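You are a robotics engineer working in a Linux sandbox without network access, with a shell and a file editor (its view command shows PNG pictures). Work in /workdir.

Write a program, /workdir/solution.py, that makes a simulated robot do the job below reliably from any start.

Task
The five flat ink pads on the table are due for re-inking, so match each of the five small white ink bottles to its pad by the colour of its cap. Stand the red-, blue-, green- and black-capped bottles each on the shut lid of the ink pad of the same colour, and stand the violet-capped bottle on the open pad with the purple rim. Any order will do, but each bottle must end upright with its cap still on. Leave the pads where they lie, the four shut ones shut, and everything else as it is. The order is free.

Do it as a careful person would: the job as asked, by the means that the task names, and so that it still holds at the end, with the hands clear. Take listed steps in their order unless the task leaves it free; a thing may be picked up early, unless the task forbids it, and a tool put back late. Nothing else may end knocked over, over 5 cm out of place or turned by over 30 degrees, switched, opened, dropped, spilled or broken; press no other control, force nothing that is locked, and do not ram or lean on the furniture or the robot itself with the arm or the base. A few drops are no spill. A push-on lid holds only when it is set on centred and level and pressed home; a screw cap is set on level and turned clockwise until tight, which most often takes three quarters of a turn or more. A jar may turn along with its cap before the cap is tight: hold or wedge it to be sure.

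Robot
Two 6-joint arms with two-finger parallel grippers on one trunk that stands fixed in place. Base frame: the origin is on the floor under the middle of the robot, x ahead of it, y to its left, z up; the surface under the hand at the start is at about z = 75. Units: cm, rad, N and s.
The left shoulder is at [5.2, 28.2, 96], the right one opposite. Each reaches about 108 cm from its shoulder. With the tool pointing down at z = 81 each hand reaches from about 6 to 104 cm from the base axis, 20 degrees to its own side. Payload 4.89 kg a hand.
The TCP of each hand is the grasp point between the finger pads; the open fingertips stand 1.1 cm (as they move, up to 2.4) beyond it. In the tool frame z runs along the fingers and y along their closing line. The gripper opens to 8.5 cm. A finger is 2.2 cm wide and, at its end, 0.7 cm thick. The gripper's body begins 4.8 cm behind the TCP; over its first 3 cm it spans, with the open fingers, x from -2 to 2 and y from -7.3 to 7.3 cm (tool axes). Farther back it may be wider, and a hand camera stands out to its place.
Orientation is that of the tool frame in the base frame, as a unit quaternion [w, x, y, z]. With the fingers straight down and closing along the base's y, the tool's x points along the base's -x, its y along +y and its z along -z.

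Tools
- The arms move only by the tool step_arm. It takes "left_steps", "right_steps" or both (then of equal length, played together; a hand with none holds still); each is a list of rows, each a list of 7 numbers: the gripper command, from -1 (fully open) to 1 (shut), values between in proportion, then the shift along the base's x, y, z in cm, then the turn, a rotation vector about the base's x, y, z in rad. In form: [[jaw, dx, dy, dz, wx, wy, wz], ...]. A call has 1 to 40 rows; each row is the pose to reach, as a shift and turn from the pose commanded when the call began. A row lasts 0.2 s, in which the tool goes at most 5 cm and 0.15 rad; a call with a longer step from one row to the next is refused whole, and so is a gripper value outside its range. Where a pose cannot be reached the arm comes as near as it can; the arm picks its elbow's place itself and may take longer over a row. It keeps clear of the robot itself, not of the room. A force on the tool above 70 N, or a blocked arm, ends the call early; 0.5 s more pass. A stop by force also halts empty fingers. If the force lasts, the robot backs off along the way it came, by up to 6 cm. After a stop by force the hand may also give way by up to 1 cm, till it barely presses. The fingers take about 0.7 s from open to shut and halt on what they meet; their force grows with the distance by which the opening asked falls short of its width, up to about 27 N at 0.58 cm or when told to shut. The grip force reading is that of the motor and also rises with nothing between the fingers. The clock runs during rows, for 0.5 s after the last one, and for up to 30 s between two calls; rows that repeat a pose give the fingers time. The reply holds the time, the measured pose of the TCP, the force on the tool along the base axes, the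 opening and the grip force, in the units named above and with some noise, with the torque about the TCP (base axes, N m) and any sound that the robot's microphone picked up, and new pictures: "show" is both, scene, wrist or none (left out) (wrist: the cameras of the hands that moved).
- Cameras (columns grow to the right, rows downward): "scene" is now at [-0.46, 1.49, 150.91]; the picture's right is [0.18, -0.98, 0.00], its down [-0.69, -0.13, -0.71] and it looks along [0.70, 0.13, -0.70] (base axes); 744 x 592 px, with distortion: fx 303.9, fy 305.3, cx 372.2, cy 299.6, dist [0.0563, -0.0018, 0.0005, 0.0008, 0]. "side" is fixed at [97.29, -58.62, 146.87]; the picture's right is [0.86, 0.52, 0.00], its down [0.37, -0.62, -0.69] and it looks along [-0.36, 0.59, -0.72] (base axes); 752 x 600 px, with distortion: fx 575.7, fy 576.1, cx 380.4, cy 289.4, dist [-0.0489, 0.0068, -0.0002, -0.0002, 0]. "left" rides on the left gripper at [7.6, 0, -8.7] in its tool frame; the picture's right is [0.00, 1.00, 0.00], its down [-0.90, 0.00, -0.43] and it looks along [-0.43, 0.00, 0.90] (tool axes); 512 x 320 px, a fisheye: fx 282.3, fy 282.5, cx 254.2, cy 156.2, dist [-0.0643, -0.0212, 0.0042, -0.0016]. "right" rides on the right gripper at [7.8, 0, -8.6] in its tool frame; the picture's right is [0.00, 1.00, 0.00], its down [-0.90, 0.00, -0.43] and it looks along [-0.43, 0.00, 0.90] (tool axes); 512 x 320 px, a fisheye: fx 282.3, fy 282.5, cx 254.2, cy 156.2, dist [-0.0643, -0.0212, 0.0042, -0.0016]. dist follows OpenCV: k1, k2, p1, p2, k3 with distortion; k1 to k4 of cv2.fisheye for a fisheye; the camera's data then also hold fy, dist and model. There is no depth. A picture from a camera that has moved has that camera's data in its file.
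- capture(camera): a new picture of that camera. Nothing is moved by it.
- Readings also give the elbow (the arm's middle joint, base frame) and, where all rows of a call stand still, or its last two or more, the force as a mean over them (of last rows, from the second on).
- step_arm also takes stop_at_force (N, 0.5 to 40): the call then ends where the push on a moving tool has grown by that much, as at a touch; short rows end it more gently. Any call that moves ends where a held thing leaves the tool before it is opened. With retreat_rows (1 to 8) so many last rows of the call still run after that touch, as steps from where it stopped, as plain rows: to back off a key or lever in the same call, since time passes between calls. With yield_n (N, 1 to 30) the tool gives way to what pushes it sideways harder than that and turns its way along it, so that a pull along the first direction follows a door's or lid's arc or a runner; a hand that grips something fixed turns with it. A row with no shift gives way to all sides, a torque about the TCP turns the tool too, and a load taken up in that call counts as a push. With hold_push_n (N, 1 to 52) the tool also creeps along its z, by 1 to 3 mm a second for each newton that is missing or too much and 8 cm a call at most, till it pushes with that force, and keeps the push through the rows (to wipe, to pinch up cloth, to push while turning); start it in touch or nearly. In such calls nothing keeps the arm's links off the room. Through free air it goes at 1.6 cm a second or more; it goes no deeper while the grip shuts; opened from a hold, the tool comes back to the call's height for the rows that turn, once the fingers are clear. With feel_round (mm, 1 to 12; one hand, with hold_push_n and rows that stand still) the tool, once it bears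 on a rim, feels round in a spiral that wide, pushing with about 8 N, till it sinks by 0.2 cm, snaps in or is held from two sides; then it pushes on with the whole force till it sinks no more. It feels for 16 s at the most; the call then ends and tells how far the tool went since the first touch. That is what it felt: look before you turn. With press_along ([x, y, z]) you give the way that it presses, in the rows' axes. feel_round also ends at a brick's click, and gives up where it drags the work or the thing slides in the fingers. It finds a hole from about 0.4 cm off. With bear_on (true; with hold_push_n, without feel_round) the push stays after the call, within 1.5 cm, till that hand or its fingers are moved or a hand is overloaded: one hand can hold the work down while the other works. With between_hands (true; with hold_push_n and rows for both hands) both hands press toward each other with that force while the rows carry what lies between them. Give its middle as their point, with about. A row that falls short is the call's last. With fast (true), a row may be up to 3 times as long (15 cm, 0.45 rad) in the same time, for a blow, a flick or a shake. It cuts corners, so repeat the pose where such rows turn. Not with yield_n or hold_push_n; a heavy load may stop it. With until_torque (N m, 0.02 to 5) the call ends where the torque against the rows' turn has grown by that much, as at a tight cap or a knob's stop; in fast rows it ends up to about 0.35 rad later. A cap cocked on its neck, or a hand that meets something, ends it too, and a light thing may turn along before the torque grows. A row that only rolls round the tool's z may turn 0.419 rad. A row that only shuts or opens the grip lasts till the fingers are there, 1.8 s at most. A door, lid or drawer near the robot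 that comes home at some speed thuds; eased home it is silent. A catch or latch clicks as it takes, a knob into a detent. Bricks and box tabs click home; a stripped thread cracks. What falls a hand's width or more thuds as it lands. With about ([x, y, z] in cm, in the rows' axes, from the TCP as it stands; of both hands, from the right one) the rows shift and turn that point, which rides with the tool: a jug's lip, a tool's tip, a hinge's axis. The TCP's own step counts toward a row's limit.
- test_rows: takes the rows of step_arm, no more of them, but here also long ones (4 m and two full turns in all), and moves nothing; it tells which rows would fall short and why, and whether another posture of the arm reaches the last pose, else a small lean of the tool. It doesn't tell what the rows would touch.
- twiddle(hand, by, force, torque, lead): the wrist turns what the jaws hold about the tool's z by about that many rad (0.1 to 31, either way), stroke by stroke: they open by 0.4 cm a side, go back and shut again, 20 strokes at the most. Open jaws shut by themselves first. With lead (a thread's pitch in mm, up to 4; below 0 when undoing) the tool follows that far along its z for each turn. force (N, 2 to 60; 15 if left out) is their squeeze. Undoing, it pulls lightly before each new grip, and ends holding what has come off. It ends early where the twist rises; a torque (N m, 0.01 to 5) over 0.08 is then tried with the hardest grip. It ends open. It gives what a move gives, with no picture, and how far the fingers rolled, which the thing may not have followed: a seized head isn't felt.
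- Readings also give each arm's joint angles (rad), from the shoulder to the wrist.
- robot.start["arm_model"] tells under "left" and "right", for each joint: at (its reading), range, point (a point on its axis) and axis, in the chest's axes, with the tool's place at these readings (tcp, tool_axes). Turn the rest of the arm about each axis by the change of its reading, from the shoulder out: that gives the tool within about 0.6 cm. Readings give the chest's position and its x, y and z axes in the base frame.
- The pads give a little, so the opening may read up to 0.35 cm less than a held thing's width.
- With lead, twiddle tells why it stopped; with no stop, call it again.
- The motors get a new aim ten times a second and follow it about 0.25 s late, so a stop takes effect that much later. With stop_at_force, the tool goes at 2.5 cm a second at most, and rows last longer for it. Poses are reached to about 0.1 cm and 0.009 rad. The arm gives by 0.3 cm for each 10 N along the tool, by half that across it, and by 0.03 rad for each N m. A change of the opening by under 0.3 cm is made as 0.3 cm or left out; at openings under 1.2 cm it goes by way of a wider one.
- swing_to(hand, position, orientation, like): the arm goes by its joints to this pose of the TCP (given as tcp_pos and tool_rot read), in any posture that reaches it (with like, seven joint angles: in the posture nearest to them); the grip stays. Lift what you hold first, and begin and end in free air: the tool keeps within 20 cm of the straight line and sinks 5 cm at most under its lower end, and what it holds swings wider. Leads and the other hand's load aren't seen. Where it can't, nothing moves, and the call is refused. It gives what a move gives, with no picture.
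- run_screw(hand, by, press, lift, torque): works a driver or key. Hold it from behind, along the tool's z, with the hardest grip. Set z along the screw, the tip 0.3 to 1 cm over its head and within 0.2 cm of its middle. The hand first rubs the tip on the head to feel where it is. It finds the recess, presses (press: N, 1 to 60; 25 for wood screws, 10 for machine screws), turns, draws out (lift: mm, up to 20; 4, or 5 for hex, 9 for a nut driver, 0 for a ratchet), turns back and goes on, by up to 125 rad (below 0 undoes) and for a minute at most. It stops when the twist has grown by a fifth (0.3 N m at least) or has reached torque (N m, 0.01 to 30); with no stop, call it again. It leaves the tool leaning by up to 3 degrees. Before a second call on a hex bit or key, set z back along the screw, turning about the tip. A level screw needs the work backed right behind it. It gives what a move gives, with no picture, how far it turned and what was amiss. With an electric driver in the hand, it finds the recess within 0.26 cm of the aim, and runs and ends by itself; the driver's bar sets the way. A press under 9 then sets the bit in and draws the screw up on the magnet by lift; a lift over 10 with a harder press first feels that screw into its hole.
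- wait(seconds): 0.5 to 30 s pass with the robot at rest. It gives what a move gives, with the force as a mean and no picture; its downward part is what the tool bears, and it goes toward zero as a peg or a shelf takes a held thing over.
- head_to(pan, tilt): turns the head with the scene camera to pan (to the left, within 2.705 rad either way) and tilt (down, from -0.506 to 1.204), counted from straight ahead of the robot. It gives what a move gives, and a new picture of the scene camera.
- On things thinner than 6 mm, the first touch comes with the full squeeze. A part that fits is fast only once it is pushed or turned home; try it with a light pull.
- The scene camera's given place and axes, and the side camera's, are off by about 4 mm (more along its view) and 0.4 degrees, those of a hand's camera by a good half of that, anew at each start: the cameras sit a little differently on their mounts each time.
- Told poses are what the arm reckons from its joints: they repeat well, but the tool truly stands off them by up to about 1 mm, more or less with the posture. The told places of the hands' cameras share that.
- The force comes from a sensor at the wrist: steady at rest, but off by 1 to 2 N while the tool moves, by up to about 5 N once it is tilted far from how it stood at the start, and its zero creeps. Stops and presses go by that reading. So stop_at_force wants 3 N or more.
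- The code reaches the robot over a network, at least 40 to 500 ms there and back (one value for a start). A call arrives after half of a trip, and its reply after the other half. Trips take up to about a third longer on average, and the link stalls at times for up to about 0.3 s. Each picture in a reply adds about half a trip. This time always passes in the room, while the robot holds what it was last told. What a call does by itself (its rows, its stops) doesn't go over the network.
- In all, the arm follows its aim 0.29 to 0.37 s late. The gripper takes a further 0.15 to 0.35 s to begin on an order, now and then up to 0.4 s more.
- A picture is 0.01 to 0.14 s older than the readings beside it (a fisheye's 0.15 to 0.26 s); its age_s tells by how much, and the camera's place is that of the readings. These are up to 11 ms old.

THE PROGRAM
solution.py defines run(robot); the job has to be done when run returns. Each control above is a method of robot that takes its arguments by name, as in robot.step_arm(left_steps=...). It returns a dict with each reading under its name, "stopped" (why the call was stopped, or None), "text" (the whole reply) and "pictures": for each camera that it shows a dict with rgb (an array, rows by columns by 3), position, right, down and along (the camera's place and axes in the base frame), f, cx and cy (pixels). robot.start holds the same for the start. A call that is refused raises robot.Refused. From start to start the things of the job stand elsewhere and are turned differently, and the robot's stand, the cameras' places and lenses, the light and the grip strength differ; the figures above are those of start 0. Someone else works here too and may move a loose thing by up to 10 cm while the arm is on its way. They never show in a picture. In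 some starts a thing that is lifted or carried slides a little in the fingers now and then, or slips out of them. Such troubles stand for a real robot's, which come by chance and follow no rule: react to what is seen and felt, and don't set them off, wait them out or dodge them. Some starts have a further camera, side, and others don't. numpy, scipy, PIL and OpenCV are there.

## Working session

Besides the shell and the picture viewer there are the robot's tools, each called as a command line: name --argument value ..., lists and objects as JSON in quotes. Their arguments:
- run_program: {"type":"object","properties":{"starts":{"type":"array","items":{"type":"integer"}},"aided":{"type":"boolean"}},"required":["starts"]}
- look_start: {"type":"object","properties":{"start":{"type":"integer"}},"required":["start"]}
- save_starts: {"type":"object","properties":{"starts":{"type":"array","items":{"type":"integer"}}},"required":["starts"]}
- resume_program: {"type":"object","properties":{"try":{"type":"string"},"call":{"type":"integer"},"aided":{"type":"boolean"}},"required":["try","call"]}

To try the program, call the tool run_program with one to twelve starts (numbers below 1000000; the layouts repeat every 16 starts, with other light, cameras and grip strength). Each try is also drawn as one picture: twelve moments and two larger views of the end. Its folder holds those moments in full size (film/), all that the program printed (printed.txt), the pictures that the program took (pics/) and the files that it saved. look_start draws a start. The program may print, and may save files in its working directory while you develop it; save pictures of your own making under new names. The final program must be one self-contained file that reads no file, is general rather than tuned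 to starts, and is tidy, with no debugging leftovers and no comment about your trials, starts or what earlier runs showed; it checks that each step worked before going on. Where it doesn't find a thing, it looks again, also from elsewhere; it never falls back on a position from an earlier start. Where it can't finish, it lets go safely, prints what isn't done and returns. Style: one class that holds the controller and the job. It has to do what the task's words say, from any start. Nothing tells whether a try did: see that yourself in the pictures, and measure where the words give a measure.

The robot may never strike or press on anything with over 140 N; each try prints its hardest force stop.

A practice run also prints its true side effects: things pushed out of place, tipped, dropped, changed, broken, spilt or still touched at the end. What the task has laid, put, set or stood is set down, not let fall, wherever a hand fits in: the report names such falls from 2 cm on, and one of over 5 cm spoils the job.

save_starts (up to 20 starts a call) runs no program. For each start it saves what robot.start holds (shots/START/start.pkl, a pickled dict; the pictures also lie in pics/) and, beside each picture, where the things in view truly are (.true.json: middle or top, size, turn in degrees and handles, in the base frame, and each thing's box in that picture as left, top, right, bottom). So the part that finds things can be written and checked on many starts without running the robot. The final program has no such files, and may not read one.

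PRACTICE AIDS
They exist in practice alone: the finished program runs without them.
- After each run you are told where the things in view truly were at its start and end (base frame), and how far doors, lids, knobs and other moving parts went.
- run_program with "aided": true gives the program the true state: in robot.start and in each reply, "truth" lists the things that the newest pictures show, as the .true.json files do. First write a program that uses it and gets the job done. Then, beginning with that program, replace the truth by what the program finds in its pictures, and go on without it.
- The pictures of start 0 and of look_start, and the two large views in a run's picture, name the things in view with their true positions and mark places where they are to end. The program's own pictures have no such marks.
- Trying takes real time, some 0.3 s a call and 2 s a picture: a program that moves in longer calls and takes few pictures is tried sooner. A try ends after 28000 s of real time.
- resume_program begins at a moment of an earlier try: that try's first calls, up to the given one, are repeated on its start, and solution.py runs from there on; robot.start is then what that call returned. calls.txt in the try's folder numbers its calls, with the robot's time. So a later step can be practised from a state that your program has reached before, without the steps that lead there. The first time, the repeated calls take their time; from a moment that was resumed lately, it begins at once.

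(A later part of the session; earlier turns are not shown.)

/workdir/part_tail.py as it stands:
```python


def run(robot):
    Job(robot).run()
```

View /workdir/v/a.png

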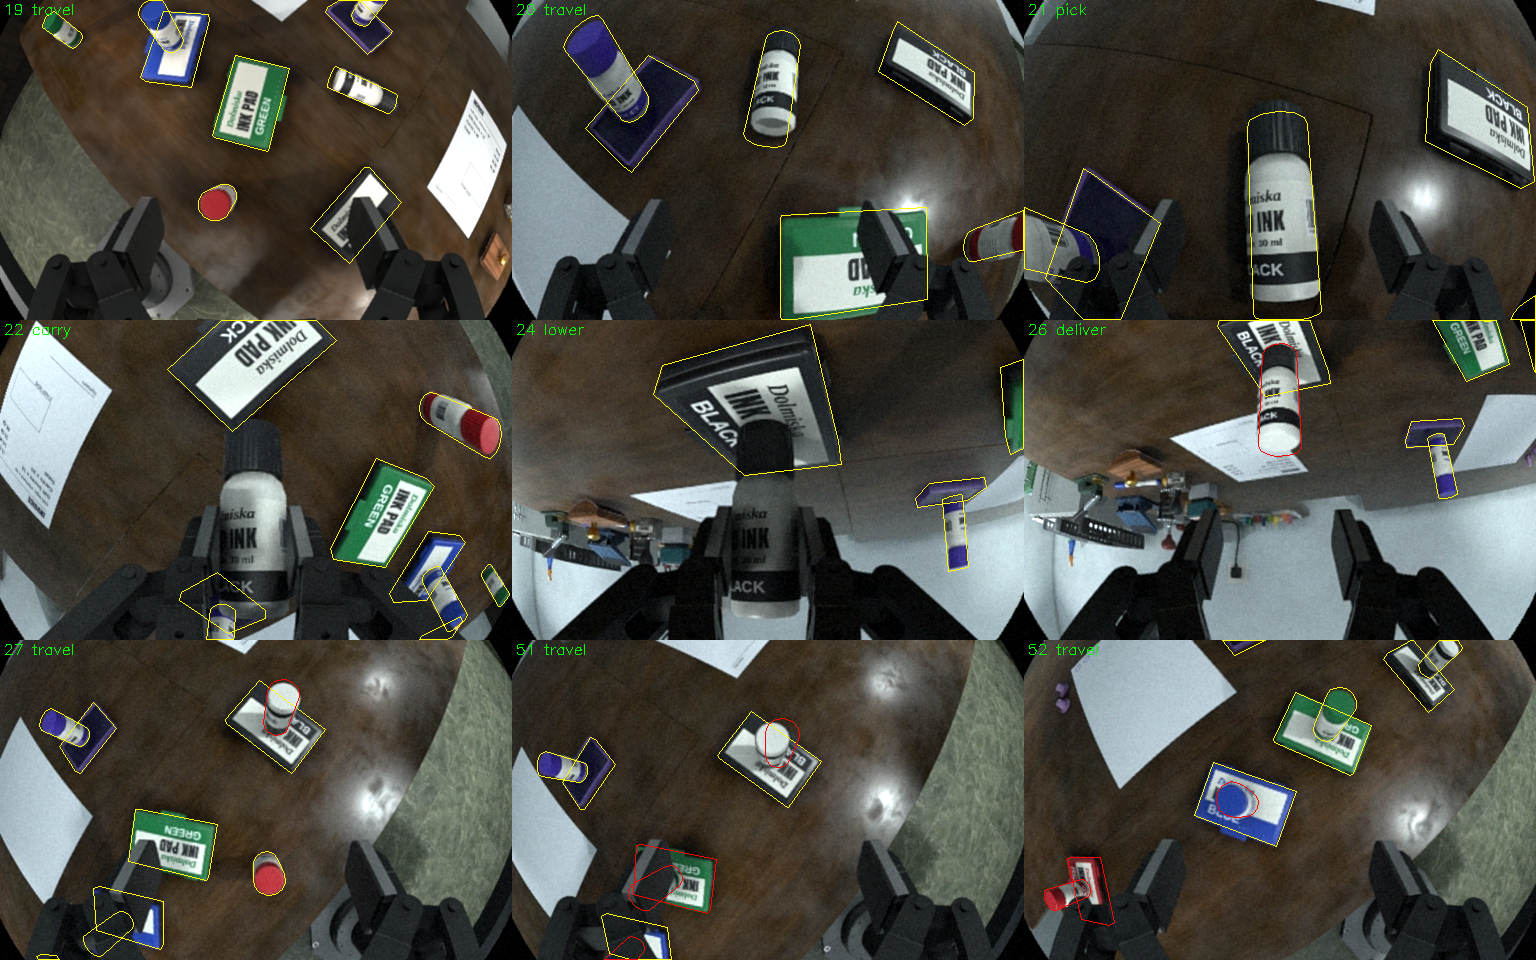

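```bash
cd /workdir; ls; cat build.sh; cat part_head.py; cat part_job.py
```

```text
__pycache__
aided.py
body.py
build.sh
data.py
dump.py
exp1.py
geo.py
harness.py
lib.py
mk_see.py
mont.py
part_head.py
part_job.py
part_see.py
part_see_v1.py
part_tail.py
pics
rep.py
rows.pkl
runs
shots
show.py
solution.py
start0
stats.py
t1.py
t2.py
t3.py
t4.py
t5.py
t6.py
t7.py
t8.py
tmpl.py
v
#!/bin/bash
cd /workdir
cat part_head.py part_job.py part_see.py > body.py
if [ "$1" = final ]; then cat body.py part_tail.py > solution.py; else cat body.py harness.py "$@" > solution.py; fi
python -m py_compile solution.py && wc -l solution.py
"""Stand each of five ink bottles on the ink pad that has the colour of its cap.

Things are found in the hand cameras' pictures by fitting their paint and their edges.
A thing's pose is [x, y, z, yaw, tilt] of its middle.  A hand's pose is
[x, y, z, turn, lean]: the fingers always close along a level line, `turn` is the angle
between the camera's side of the hand and the direction away from the arm's base, and
`lean` tips the fingers toward the camera's side.  Units: cm, rad, N.
"""
from itertools import product
from types import SimpleNamespace

import cv2
import numpy as np
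from scipy.sparse.csgraph import dijkstra
from scipy.spatial.transform import Rotation

COLOURS = ("violet", "blue", "black", "green", "red")
THINGS = tuple(product(("pad", "bottle"), COLOURS))
HUES = {"red": 6.0, "violet": 77.0, "blue": 117.0, "green": -152.0}
WHITE, INK, BORDER, OUTLINE = range(4)
UP = np.array([0.0, 0.0, 1.0])

# The table, and the things on it about their middles.
TABLE = 75.0
AREA = ((36.0, 116.0), (-62.0, 62.0))
BOTTLE_RADIUS, CAP_RADIUS, BOTTLE_HALF = 1.5, 1.38, 4.4
BOTTLE_BANDS = ((-4.4, -2.7, INK), (-2.7, 1.95, WHITE), (1.95, 4.4, INK))
SHUT_PAD, OPEN_PAD = (5.2, 3.4, 0.85), (4.3, 3.0, 0.65)
LABEL = (-4.45, 4.45, -1.0, 2.75)

# How well a picture must match to confirm a thing where it is expected, and to find it anew.
CONFIRM = {"pad": 0.70, "bottle": 0.77}
DISCOVER = {"pad": 0.77, "bottle": 0.84}
MAX_BLUR = 100.0

# The arms.
SIDES = {"right": 1, "left": -1}
WRIST_LENGTH, FULL_OPENING, NARROW_OPENING = 24.2, 8.5, 5.2
TURN, LEAN = 0.2, 0.5
TURNS = TURN + np.arange(12) * 0.5
HOVER = np.array([-4.0, 0.0, -11.0])
FREE_HEIGHT, CARRY_HEIGHT = TABLE + 15.0, TABLE + 11.0
ATTEMPTS = 8


class Job:
    """Finds the bottles and the pads, moves the arms and does the job."""

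    def __init__(self, robot):
        self.robot, self.readings = robot, robot.start
        chest, model = np.array(robot.start["chest position"]), robot.start["arm_model"]
        self.bases = {hand: chest + model[hand]["point"][0] for hand in SIDES}
        self.shapes = {(kind, colour): self.bottle_shape() if kind == "bottle" else
                       self.pad_shape(self.half_size(colour), labelled=colour != "violet")
                       for kind, colour in THINGS}
        self.clouds = {opening: self.hand_cloud(opening) for opening in (FULL_OPENING, NARROW_OPENING)}
        self.pads, self.bottles = {}, {}
        self.poses = {"pad": self.pads, "bottle": self.bottles}
        self.sure = {}       # the things that aren't in doubt, each with the blur it was seen with
        self.landmarks = {}  # where each thing was first seen: the table lies between these places
        self.leniency = 0.0
        self.openings = dict.fromkeys(SIDES, FULL_OPENING)
        self.hand = None     # the hand at work; the other one is parked
        self.hold = None     # the grasp on the bottle that is in that hand

    # ------------------------------------------------------------------ the job

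    def run(self):
        attempts = dict.fromkeys(COLOURS, 0)
        self.attempt(self.survey)
        while True:
            if all(self.placed(colour) or attempts[colour] == ATTEMPTS for colour in COLOURS):
                self.sure.clear()
                self.attempt(self.survey)
            todo = [colour for colour in COLOURS if not self.placed(colour) and attempts[colour] < ATTEMPTS]
            if not todo:
                break
            colour = min(todo, key=lambda c: (attempts[c] // 4, self.in_the_way(c)))
            attempts[colour] += 1
            self.attempt(self.shift, colour)
        self.attempt(self.use, None)
        undone = [colour for colour in COLOURS if not self.placed(colour)]
        print(f"Not on its pad: the bottle for {', '.join(undone)}." if undone else
              "All five bottles stand on their pads.")

    def attempt(self, step, *arguments):
        """Do a step; if it fails, get the hand empty and into free air."""
        for action in (lambda: step(*arguments), self.put_aside, self.let_go):
            try:
                return action()
            except (RuntimeError, self.robot.Refused) as trouble:
                print(f"Setback: {trouble}")

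    @staticmethod
    def require(condition, trouble):
        if not condition:
            raise RuntimeError(trouble)

    def placed(self, colour):
        if ("pad", colour) not in self.sure or ("bottle", colour) not in self.sure:
            return False
        bottle = self.bottles[colour]
        return bottle[4] == 0 and self.pad_distance(colour, bottle[:2]) < -BOTTLE_RADIUS - 0.3

    def in_the_way(self, colour):
        """Whether another bottle has to be taken from this pad first."""
        return colour in self.pads and any(self.pad_distance(colour, bottle[:2]) < BOTTLE_RADIUS
                                           for other, bottle in self.bottles.items() if other != colour)

    def survey(self):
        for thing in THINGS:
            self.find(thing)

    def shift(self, colour):
        """Take a bottle to its pad, or to a place from which it can be taken there."""
        for kind in self.poses:
            self.require(self.find((kind, colour)), f"the {colour} {kind} isn't to be seen")
        if self.placed(colour):
            return
        for other in self.bottles:
            self.find(("bottle", other), looks=3)
        grasp, put = self.line_up(colour)
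        self.pick(grasp)
        self.deliver(put)

    def line_up(self, colour):
        """Hover before a bottle, planning anew till a close picture agrees with the plan."""
        hover = None
        for _ in range(6):
            self.require(("bottle", colour) in self.sure, f"the {colour} bottle isn't where it was")
            grasp, put = self.plan(colour)
            last, hover = hover, self.hover(grasp.hand, grasp.pose)
            if last is not None and grasp.hand == self.hand and self.alike(last, hover):
                return grasp, put
            self.travel(grasp.hand, hover, look=True, opening=grasp.opening)
        raise RuntimeError(f"the {colour} bottle doesn't keep still")

    @staticmethod
    def alike(one, other):
        return np.linalg.norm(one[:3] - other[:3]) < 2.5 and np.abs(one[3:] - other[3:]).max() < 0.2

    def pick(self, grasp):
        """Feel down round a bottle, centre on it by a picture, and grip it."""
        colour, thing = grasp.colour, ("bottle", grasp.colour)
        planned = self.bottles[colour]
        self.openings[self.hand] = grasp.opening
        touched = self.move([self.hover(self.hand, grasp.pose), grasp.pose], 1.0, touch=5, look=True)
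        if touched or thing not in self.sure:
            self.sure.pop(thing, None)
            raise RuntimeError(f"the fingers didn't get round the {colour} bottle")
        seen = self.bottles[colour]
        shift = seen[:3] - planned[:3]
        self.require(np.linalg.norm(shift) < 2 and abs(seen[4] - planned[4]) < 0.3,
                     f"the {colour} bottle has moved")
        if np.linalg.norm(shift[:2]) > 0.3:
            self.move([grasp.pose + [*shift[:2], 0, 0, 0]], 0.5, touch=5)
        del self.sure[thing]
        self.require(2.4 < self.grip(0.0) < 3.4, f"the grip on the {colour} bottle failed")
        self.hold = grasp
        del self.bottles[colour]

    def deliver(self, put):
        """Carry the held bottle to its goal, set it down and look at how it stands."""
        hold = self.hold
        for _ in range(4):
            if self.carry(put) and self.lower(put):
                break
        else:
            raise RuntimeError(f"the {hold.colour} bottle can't be set down where it belongs")
        self.release(put)
        self.move([self.hover(self.hand, self.where(self.hand))], 2.0, look=True)

    def carry(self, put):
        """Take the held bottle over its goal; False if the goal is no longer there."""
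        pad = ("pad", self.hold.colour)
        self.lift(put.height)
        if put.spot is None and pad not in self.sure:
            self.look_for_pad(put)
        for short in (8.0, 0.0, 0.0):
            start, goal = self.where(self.hand), self.put_pose(self.hold, put)
            if np.linalg.norm(goal[:2] - start[:2]) < 0.4 and self.alike(start, [*start[:3], *goal[3:]]):
                break
            path = [pose for pose in self.steps(self.hand, self.route(start, goal), 2.5)
                    if np.linalg.norm(pose[:2] - goal[:2]) >= short]
            if path:
                self.move(path, 2.6, look=put.spot is None)
                self.lift(put.height)
            if put.spot is None and pad not in self.sure:
                return False
        return True

    def lift(self, height):
        """Bring the held bottle to its carrying height, or higher if it has slid down to its cap."""
        for _ in range(2):
            pose, width = self.where(self.hand), self.readings[self.hand + "_grip_width"]
            wanted = height + (2.0 if width < 2 * CAP_RADIUS + 0.05 else 0.0)
            if abs(pose[2] - wanted) > 0.5:
                self.move([[*pose[:2], wanted, *pose[3:]]], 2.5)

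    def look_for_pad(self, put):
        """Look round for a pad that has been moved, with its bottle in the hand."""
        colour = self.hold.colour
        x, y = self.pads[colour][:2]
        for back, aside in ((9, 0), (16, 0), (2, 8), (2, -8)):
            start, pose = self.where(self.hand), self.put_pose(self.hold, put)
            pose[:2] = x - back, y + aside
            while self.stretch(self.hand, pose) > 78:
                pose[:2] += 0.02 * (self.bases[self.hand][:2] - pose[:2])
            self.lift(max(start[2], FREE_HEIGHT + 6))
            self.move([[*pose[:2], self.where(self.hand)[2], *pose[3:]]], 2.5, look=True)
            if ("pad", colour) in self.sure:
                return
        raise RuntimeError(f"the {colour} pad isn't to be seen")

    def lower(self, put):
        """Feel down till the held bottle rests; False if it doesn't come to rest on its goal."""
        goal, last = self.put_pose(self.hold, put), np.inf
        for _ in range(4):
            touched = self.move([goal - [0, 0, 1.2, 0, 0]], 0.25, touch=3, look=put.spot is None)
            height = self.where(self.hand)[2]
            if put.spot is None and (not touched or ("pad", self.hold.colour) not in self.sure
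                                     or np.linalg.norm(self.put_pose(self.hold, put)[:2] - goal[:2]) > 1.0):
                return False
            if height < goal[2] + 0.7 or height > last - 0.5:
                return True
            last = height
        return False

    def release(self, put):
        hold, pose = self.hold, self.where(self.hand)
        tool = self.tool(self.hand, pose)
        axis = tool @ hold.axis
        self.hold = None
        self.bottles[hold.colour] = self.rested(np.array(
            [*(pose[:3] + tool @ hold.offset), np.arctan2(axis[1], axis[0]), 0 if put.standing else np.pi / 2]))
        self.grip(NARROW_OPENING)

    def put_aside(self):
        """Set a held bottle down on a free spot, and take the hand up."""
        if self.hold:
            self.deliver(self.choose([self.hold], aside=True)[1])
        self.let_go()

    def let_go(self):
        """Set a held bottle down right here, open the fingers and take the hand up."""
        if self.hand:
            pose = self.where(self.hand)
            if self.hold:
                self.move([[*pose[:2], TABLE + 2, *pose[3:]]], 0.25, touch=3)
                self.release(SimpleNamespace(standing=True))
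            elif self.openings[self.hand] < NARROW_OPENING:
                self.grip(NARROW_OPENING)
            self.move([self.raised(self.where(self.hand))])

    # ------------------------------------------------------------------ planning

    def plan(self, colour):
        return self.choose(self.grasps(colour))

    def choose(self, grasps, aside=False):
        """The grasp and the way to put down that are easiest, and that the arm says it can reach."""
        strains, plans, spots = {}, [], self.free_spots(grasps[0].colour)

        def strain(grasp, pose, opening):
            key = (grasp.hand, opening, *np.round(pose, 1))
            if key not in strains:
                strains[key] = self.strain(grasp.hand, pose, opening, grasp.colour)
            return strains[key]

        for grasp in sorted(grasps, key=lambda grasp: grasp.cost):
            bound = plans[3][0] if len(plans) > 3 else np.inf
            cost = grasp.cost + (0 if aside or grasp.cost >= bound else strain(grasp, grasp.pose, grasp.opening))
            for put in self.puts(grasp, spots) if cost < bound else ():
                if cost + put.cost < bound and not (aside and put.spot is None):
                    total = cost + put.cost + strain(grasp, self.put_pose(grasp, put), NARROW_OPENING)
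                    if total < bound:
                        plans = sorted(plans + [(total, grasp, put)], key=lambda plan: plan[0])[:4]
                        bound = plans[3][0] if len(plans) > 3 else np.inf
        for _, grasp, put in plans:
            if self.reaches(grasp, put):
                return grasp, put
        raise RuntimeError(f"there is no way to move the {grasps[0].colour} bottle")

    def grasps(self, colour):
        """All ways to take a bottle, each with a cost for being out of the ordinary."""
        bottle, ways = self.bottles[colour], []
        axis = self.frames(bottle)[:, 2]
        for hand in SIDES:
            if bottle[4] == 0:
                for turn, lean in product(TURNS, (LEAN, 0.9)):
                    pose = np.array([*bottle[:3], turn, lean])
                    pose[:2] -= self.tool(hand, pose)[:2, 2]
                    ways.append((hand, pose, 0.0, False, 4 * (lean - LEAN)))
                continue
            for sense, along, (lean, shallow) in product(
                    (1, -1), (-0.3, -2.0, 1.0), [(0.0, True)] + [(a, False) for a in (0.0, 0.35, 0.6, 0.8)]):
                pinch = bottle[:3] + along * axis
                pose = np.array([*pinch, self.turn(hand, pinch, np.arctan2(*sense * axis[1::-1])), -sense * lean])
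                floor = max(self.ground(bottle[:2]), TABLE + 2 * SHUT_PAD[2] - 0.1 if shallow else 0)
                height = floor + 0.3 + self.fingertip(3.0) * np.cos(lean) + 1.1 * np.sin(lean)
                pose[:3] -= self.tool(hand, pose)[:, 2] * max(height - pinch[2], 0) / np.cos(lean)
                if -0.05 < pose[3] < 2 * np.pi - 0.45:
                    ways.append((hand, pose, sense * bottle[4], shallow, 0.4 * abs(along + 0.3) + 3 * shallow))
        grasps = []
        for (hand, pose, pitch, shallow, cost), opening in product(ways, self.clouds):
            tool = self.tool(hand, pose)
            cost += (0.5 * (hand != self.hand) + 0.2 * abs(pose[3] - self.where(hand)[3]) * (pitch != 0)
                     + 0.4 * pose[3] * (pitch == 0) + 0.2 * (FULL_OPENING - opening) + self.effort(hand, pose))
            grasps.append(SimpleNamespace(
                colour=colour, hand=hand, pose=pose, pitch=pitch, shallow=shallow, opening=opening, cost=cost,
                offset=(bottle[:3] - pose[:3]) @ tool, axis=axis @ tool,
                hull=(self.bottle_hull(bottle) - pose[:3]) @ tool))
        return grasps

    def puts(self, grasp, spots):
        """Ways to put a bottle down: on its pad, standing on a free spot, or lying handier there."""
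        puts, upright = [], grasp.pose[4] + grasp.pitch
        for spot, turn in product([None] + spots, TURNS):
            cost = 0.3 * abs(turn - grasp.pose[3]) + (0 if spot is None else 8)
            if abs(upright) < 1.25 and not grasp.shallow:
                puts.append(SimpleNamespace(spot=spot, turn=turn, lean=upright, standing=True,
                                            height=CARRY_HEIGHT + (2.0 if grasp.pitch else 0.0),
                                            cost=cost + 2 * self.ramp(abs(upright), 0.9, 1.25)))
            if grasp.pitch and spot is not None:
                sense = np.sign(grasp.pitch)
                puts.append(SimpleNamespace(spot=spot, turn=turn, lean=upright - sense * np.pi / 2, standing=False,
                                            height=grasp.pose[2] + 2.4, cost=cost + 3 + 1.5 * sense * np.cos(turn)))
        for put in puts:
            put.cost += self.effort(grasp.hand, self.put_pose(grasp, put))
        return sorted(puts, key=lambda put: put.cost)

    def put_pose(self, grasp, put):
        """The hand's pose with the bottle resting on its goal."""
        xy = self.pads[grasp.colour][:2] if put.spot is None else put.spot
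        floor = TABLE + (2 * self.half_size(grasp.colour)[2] if put.spot is None else 0)
        pose = np.array([*xy, floor + (BOTTLE_HALF if put.standing else BOTTLE_RADIUS), put.turn, put.lean])
        pose[:3] -= self.tool(grasp.hand, pose) @ grasp.offset
        return pose

    def hover(self, hand, pose):
        """The pose from which a hand closes in on a bottle, and to which it draws back."""
        return pose + [*self.tool(hand, pose) @ HOVER, 0, 0]

    def stretch(self, hand, pose):
        """How far the wrist is from the arm's base."""
        return np.linalg.norm(pose[:3] - WRIST_LENGTH * self.tool(hand, pose)[:, 2] - self.bases[hand])

    def effort(self, hand, pose):
        """A cost that grows toward the end of the arm's reach."""
        stretch = self.stretch(hand, pose)
        return 4 * self.ramp(stretch, 60, 88) ** 3 if 32 < stretch < 90 else np.inf

    def strain(self, hand, pose, opening, colour):
        """A cost that grows as the hand, on its way in to a pose, comes near other things."""
        points = pose[:3] + self.clouds[opening] @ self.tool(hand, pose).T
        points = points[points[:, 2] < FREE_HEIGHT]
        gaps = [np.maximum(self.pad_distance(other, points[:, :2]),
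                           points[:, 2] - TABLE - 2 * self.half_size(other)[2]).min() for other in self.pads]
        for other, bottle in self.bottles.items():
            if other != colour:
                x, y, z = ((points - bottle[:3]) @ self.frames(bottle)).T
                gaps.append(np.maximum(np.hypot(x, y) - BOTTLE_RADIUS, np.abs(z) - BOTTLE_HALF).min() - 0.8)
        if min(*gaps, points[:, 2].min() - TABLE) < 0.05:
            return np.inf
        return 4 * self.ramp(min(gaps), 2.0, 0.0) ** 2

    def reaches(self, grasp, put):
        """Ask the arm whether it can follow a plan through."""
        hand, goal = grasp.hand, self.put_pose(grasp, put)
        self.use(hand)
        start, hover = self.where(hand), self.hover(hand, grasp.pose)
        corners = [start] if self.hold else [start, self.raised(start), self.raised(hover), hover, grasp.pose]
        corners += [[*pose[:2], put.height, *pose[3:]] for pose in (corners[-1], goal)] + [goal]
        rows = self.rows(hand, start, self.steps(hand, corners, 40.0, 0.6))
        reply = self.robot.test_rows(**{hand + "_steps": rows})
        return not reply.get(hand + " hand would fall short")

    def table_grid(self):
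        """Places that lie between the things, and so on the table."""
        outline = cv2.convexHull(np.array(list(self.landmarks.values()), np.float32))
        return np.array([xy for xy in product(*(np.arange(*span, 3.0) for span in AREA))
                         if cv2.pointPolygonTest(outline, xy, True) > -2.5])

    def free_spots(self, colour):
        """A few places with room for a bottle, near it and toward the middle of the things."""
        grid = self.table_grid()
        here = self.bottles[colour] if colour in self.bottles else self.where(self.hand)
        room = np.min([self.pad_distance(other, grid) for other in self.pads]
                      + [np.linalg.norm(grid - bottle[:2], axis=1) - 4
                         for other, bottle in self.bottles.items() if other != colour], axis=0)
        cost = (0.1 * np.linalg.norm(grid - here[:2], axis=1) + 0.03 * np.linalg.norm(grid - grid.mean(0), axis=1)
                - np.minimum(room, 6.5))
        spots = []
        for k in np.argsort(cost):
            if len(spots) < 3 and room[k] > 3 and all(np.linalg.norm(grid[k] - spot) > 8 for spot in spots):
                spots.append(grid[k])
        return spots

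    def route(self, start, goal):
        """Level legs that keep clear of the other bottles, turning the hand evenly on the way."""
        nodes = np.vstack([start[:2], goal[:2], self.table_grid()])
        legs = nodes[None] - nodes[:, None]
        lengths = np.linalg.norm(legs, axis=2)
        costs = lengths + 1
        for bottle in self.bottles.values():
            toward = (bottle[:2] - nodes)[:, None]
            share = np.clip((toward * legs).sum(2) / np.maximum(lengths ** 2, 1e-9), 0, 1)
            costs += 0.3 * np.maximum(9 - np.linalg.norm(share[..., None] * legs - toward, axis=2), 0) ** 3
        before, chain = dijkstra(costs, indices=1, return_predecessors=True)[1], [0]
        while chain[-1] != 1:
            chain.append(before[chain[-1]])
        way = np.cumsum([0, *lengths[chain[:-1], chain[1:]] + 1e-6])
        return [[*nodes[k], start[2], *start[3:] + (goal[3:] - start[3:]) * gone / way[-1]]
                for k, gone in zip(chain, way)]

    # ------------------------------------------------------------------ the arms

    def bearing(self, hand, xy):
        return np.arctan2(xy[1] - self.bases[hand][1], xy[0] - self.bases[hand][0])

    def turn(self, hand, xy, yaw):
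        """A hand's turn for a yaw, within the range of its last joint."""
        return (SIDES[hand] * (yaw - self.bearing(hand, xy)) + 0.25) % (2 * np.pi) - 0.25

    def tool(self, hand, pose):
        """The tool's axes (as columns) at a hand's pose."""
        return self.frames([0, 0, 0, self.bearing(hand, pose) + SIDES[hand] * pose[3] + np.pi, pose[4] + np.pi])

    def where(self, hand):
        tcp = self.readings[hand + "_tcp_pos"]
        tool = Rotation.from_quat(np.roll(self.readings[hand + "_tool_rot"], -1)).as_matrix()
        return np.array([*tcp, self.turn(hand, tcp, np.arctan2(tool[0, 1], -tool[1, 1])),
                         np.arctan2(tool[2, 0], -tool[2, 2])])

    @staticmethod
    def raised(pose):
        return np.array([*pose[:2], max(pose[2], FREE_HEIGHT), *pose[3:]])

    @staticmethod
    def fingertip(opening):
        """How far the fingertips stand beyond the TCP."""
        return 2.4 - 1.3 * (opening / FULL_OPENING) ** 2

    @staticmethod
    def box(*faces):
        """The corners of a box in the tool's axes, from its two faces, each (x span, y span, z)."""
        return np.array([(x, y, z) for xs, ys, z in faces for x, y in product(xs, ys)], float)

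    def finger_boxes(self, opening):
        tip, gap = self.fingertip(opening), opening / 2
        finger = self.box(((-1.2, 1.2), (gap - 0.1, gap + 0.8), tip + 0.1),
                          ((-1.2, 1.2), (gap - 0.1, gap + 1.6), tip - 3.9))
        links = self.box(((-2, 2), (gap - 0.2, gap + 3), tip - 3.6), ((-2, 2), (1.2, 7.3), -6))
        return [box * [1, side, 1] for box in (finger, links) for side in (1, -1)]

    def hand_cloud(self, opening):
        """Points of the space that a hand sweeps from its hover to a grip."""
        body = self.box(((-2, 2), (-7.3, 7.3), -4.8), ((-4, 4), (-5, 5), -12))
        wrist = self.box(((-4, 4), (-4, 4), -12), ((-5.5, 5.5), (-5.5, 5.5), -30))
        camera = self.box(((5.8, 9.6), (-2, 2), -7.6), ((4, 10.6), (-2, 2), -12.5))
        shares = [(1 - t, t) for t in np.linspace(0, 1, 4)]
        weights = np.array([np.einsum("i,j,k", *mix).ravel() for mix in product(shares, repeat=3)])
        opened = np.vstack([weights @ box for box in self.finger_boxes(opening) + [body, wrist, camera]])
        return np.vstack([weights @ box for box in self.finger_boxes(2 * BOTTLE_RADIUS)]
                         + [opened + share * HOVER for share in np.linspace(0, 1, 5)])

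    def steps(self, hand, corners, stride, angle=0.13):
        """Poses along straight legs from corner to corner, at most `stride` and `angle` apart."""
        poses, corners = [], np.array(corners, float)
        for start, end in zip(corners, corners[1:]):
            change = end - start
            swing = abs(change[3]) + abs(self.bearing(hand, end) - self.bearing(hand, start)) * 1.3
            count = int(np.ceil(max(np.linalg.norm(change[:3]) / stride, np.hypot(swing, change[4]) / angle) - 1e-6))
            poses += [start + change * (k + 1) / count for k in range(count)]
        return poses

    def rows(self, hand, start, poses):
        """Poses as rows for the arm, with rotation vectors that run on past half a turn."""
        jaw, first = 1 - 2 * self.openings[hand] / FULL_OPENING, self.tool(hand, start)
        rows, last = [], np.zeros(3)
        for pose in poses:
            short = Rotation.from_matrix(self.tool(hand, pose) @ first.T).as_rotvec()
            long = short * (1 - 2 * np.pi / max(np.linalg.norm(short), 1e-6))
            last = min(short, long, key=lambda vector: np.linalg.norm(vector - last))
            rows.append([jaw, *(pose[:3] - start[:3]).tolist(), *last.tolist()])
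        return rows

    def move(self, corners, stride=4.0, touch=None, look=False):
        """Move the working hand through these poses; True if it ends early at a touch."""
        hand = self.hand
        poses = self.steps(hand, [self.where(hand), *corners], stride) or [self.where(hand)]
        while poses:
            count = 38 if np.ptp(np.array(poses)[:38, 3:], axis=0).sum() < 1.0 else 20
            batch, poses = poses[:count], poses[count:]
            options = {"stop_at_force": touch} if touch else {}
            if look and not poses:
                options["show"] = "wrist"
            self.command(self.rows(hand, self.where(hand), batch + batch[-1:]), **options)
            stopped = self.readings["stopped"]
            self.require(touch or not stopped, f"the {hand} arm was stopped: {stopped}")
            if stopped:
                break
            self.require(np.linalg.norm(self.where(hand)[:3] - batch[-1][:3]) < 1.0, f"the {hand} arm fell short")
        if look:
            pictures = self.readings.get("pictures") or self.robot.capture(camera=hand)["pictures"]
            self.observe(hand, pictures[hand])
        return bool(stopped)

    def command(self, rows, **options):
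        """Play rows with the working hand, and check that a held bottle is still there."""
        self.readings = self.robot.step_arm(**{self.hand + "_steps": rows}, **options)
        if self.hold and self.readings[self.hand + "_grip_width"] < 2.0:
            colour, self.hold = self.hold.colour, None
            self.bottles[colour] = self.rested(np.array([*self.where(self.hand)[:3], 0, 0]))
            raise RuntimeError(f"the {colour} bottle slipped from the fingers")

    def grip(self, opening):
        """Set the fingers' opening, and give the width that they come to."""
        self.openings[self.hand] = opening
        pose = self.where(self.hand)
        self.command(self.rows(self.hand, pose, [pose, pose]))
        return self.readings[self.hand + "_grip_width"]

    def use(self, hand):
        """Make this the working hand, with any other parked beside the robot."""
        for other in SIDES:
            park = np.array([38.0, -55.0 * SIDES[other], TABLE + 33, 0.7, 0.0])
            if other != hand and not self.alike(self.where(other), park):
                self.hand, self.openings[other] = other, FULL_OPENING
                self.move([self.raised(self.where(other))])
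                self.move([park])
        self.hand = hand

    def travel(self, hand, pose, look=False, opening=FULL_OPENING):
        """Take an empty hand to a pose, by way of the free air above the bottles."""
        self.use(hand)
        self.openings[hand] = opening
        self.move([self.raised(self.where(hand)), self.raised(pose), pose], look=look)
```

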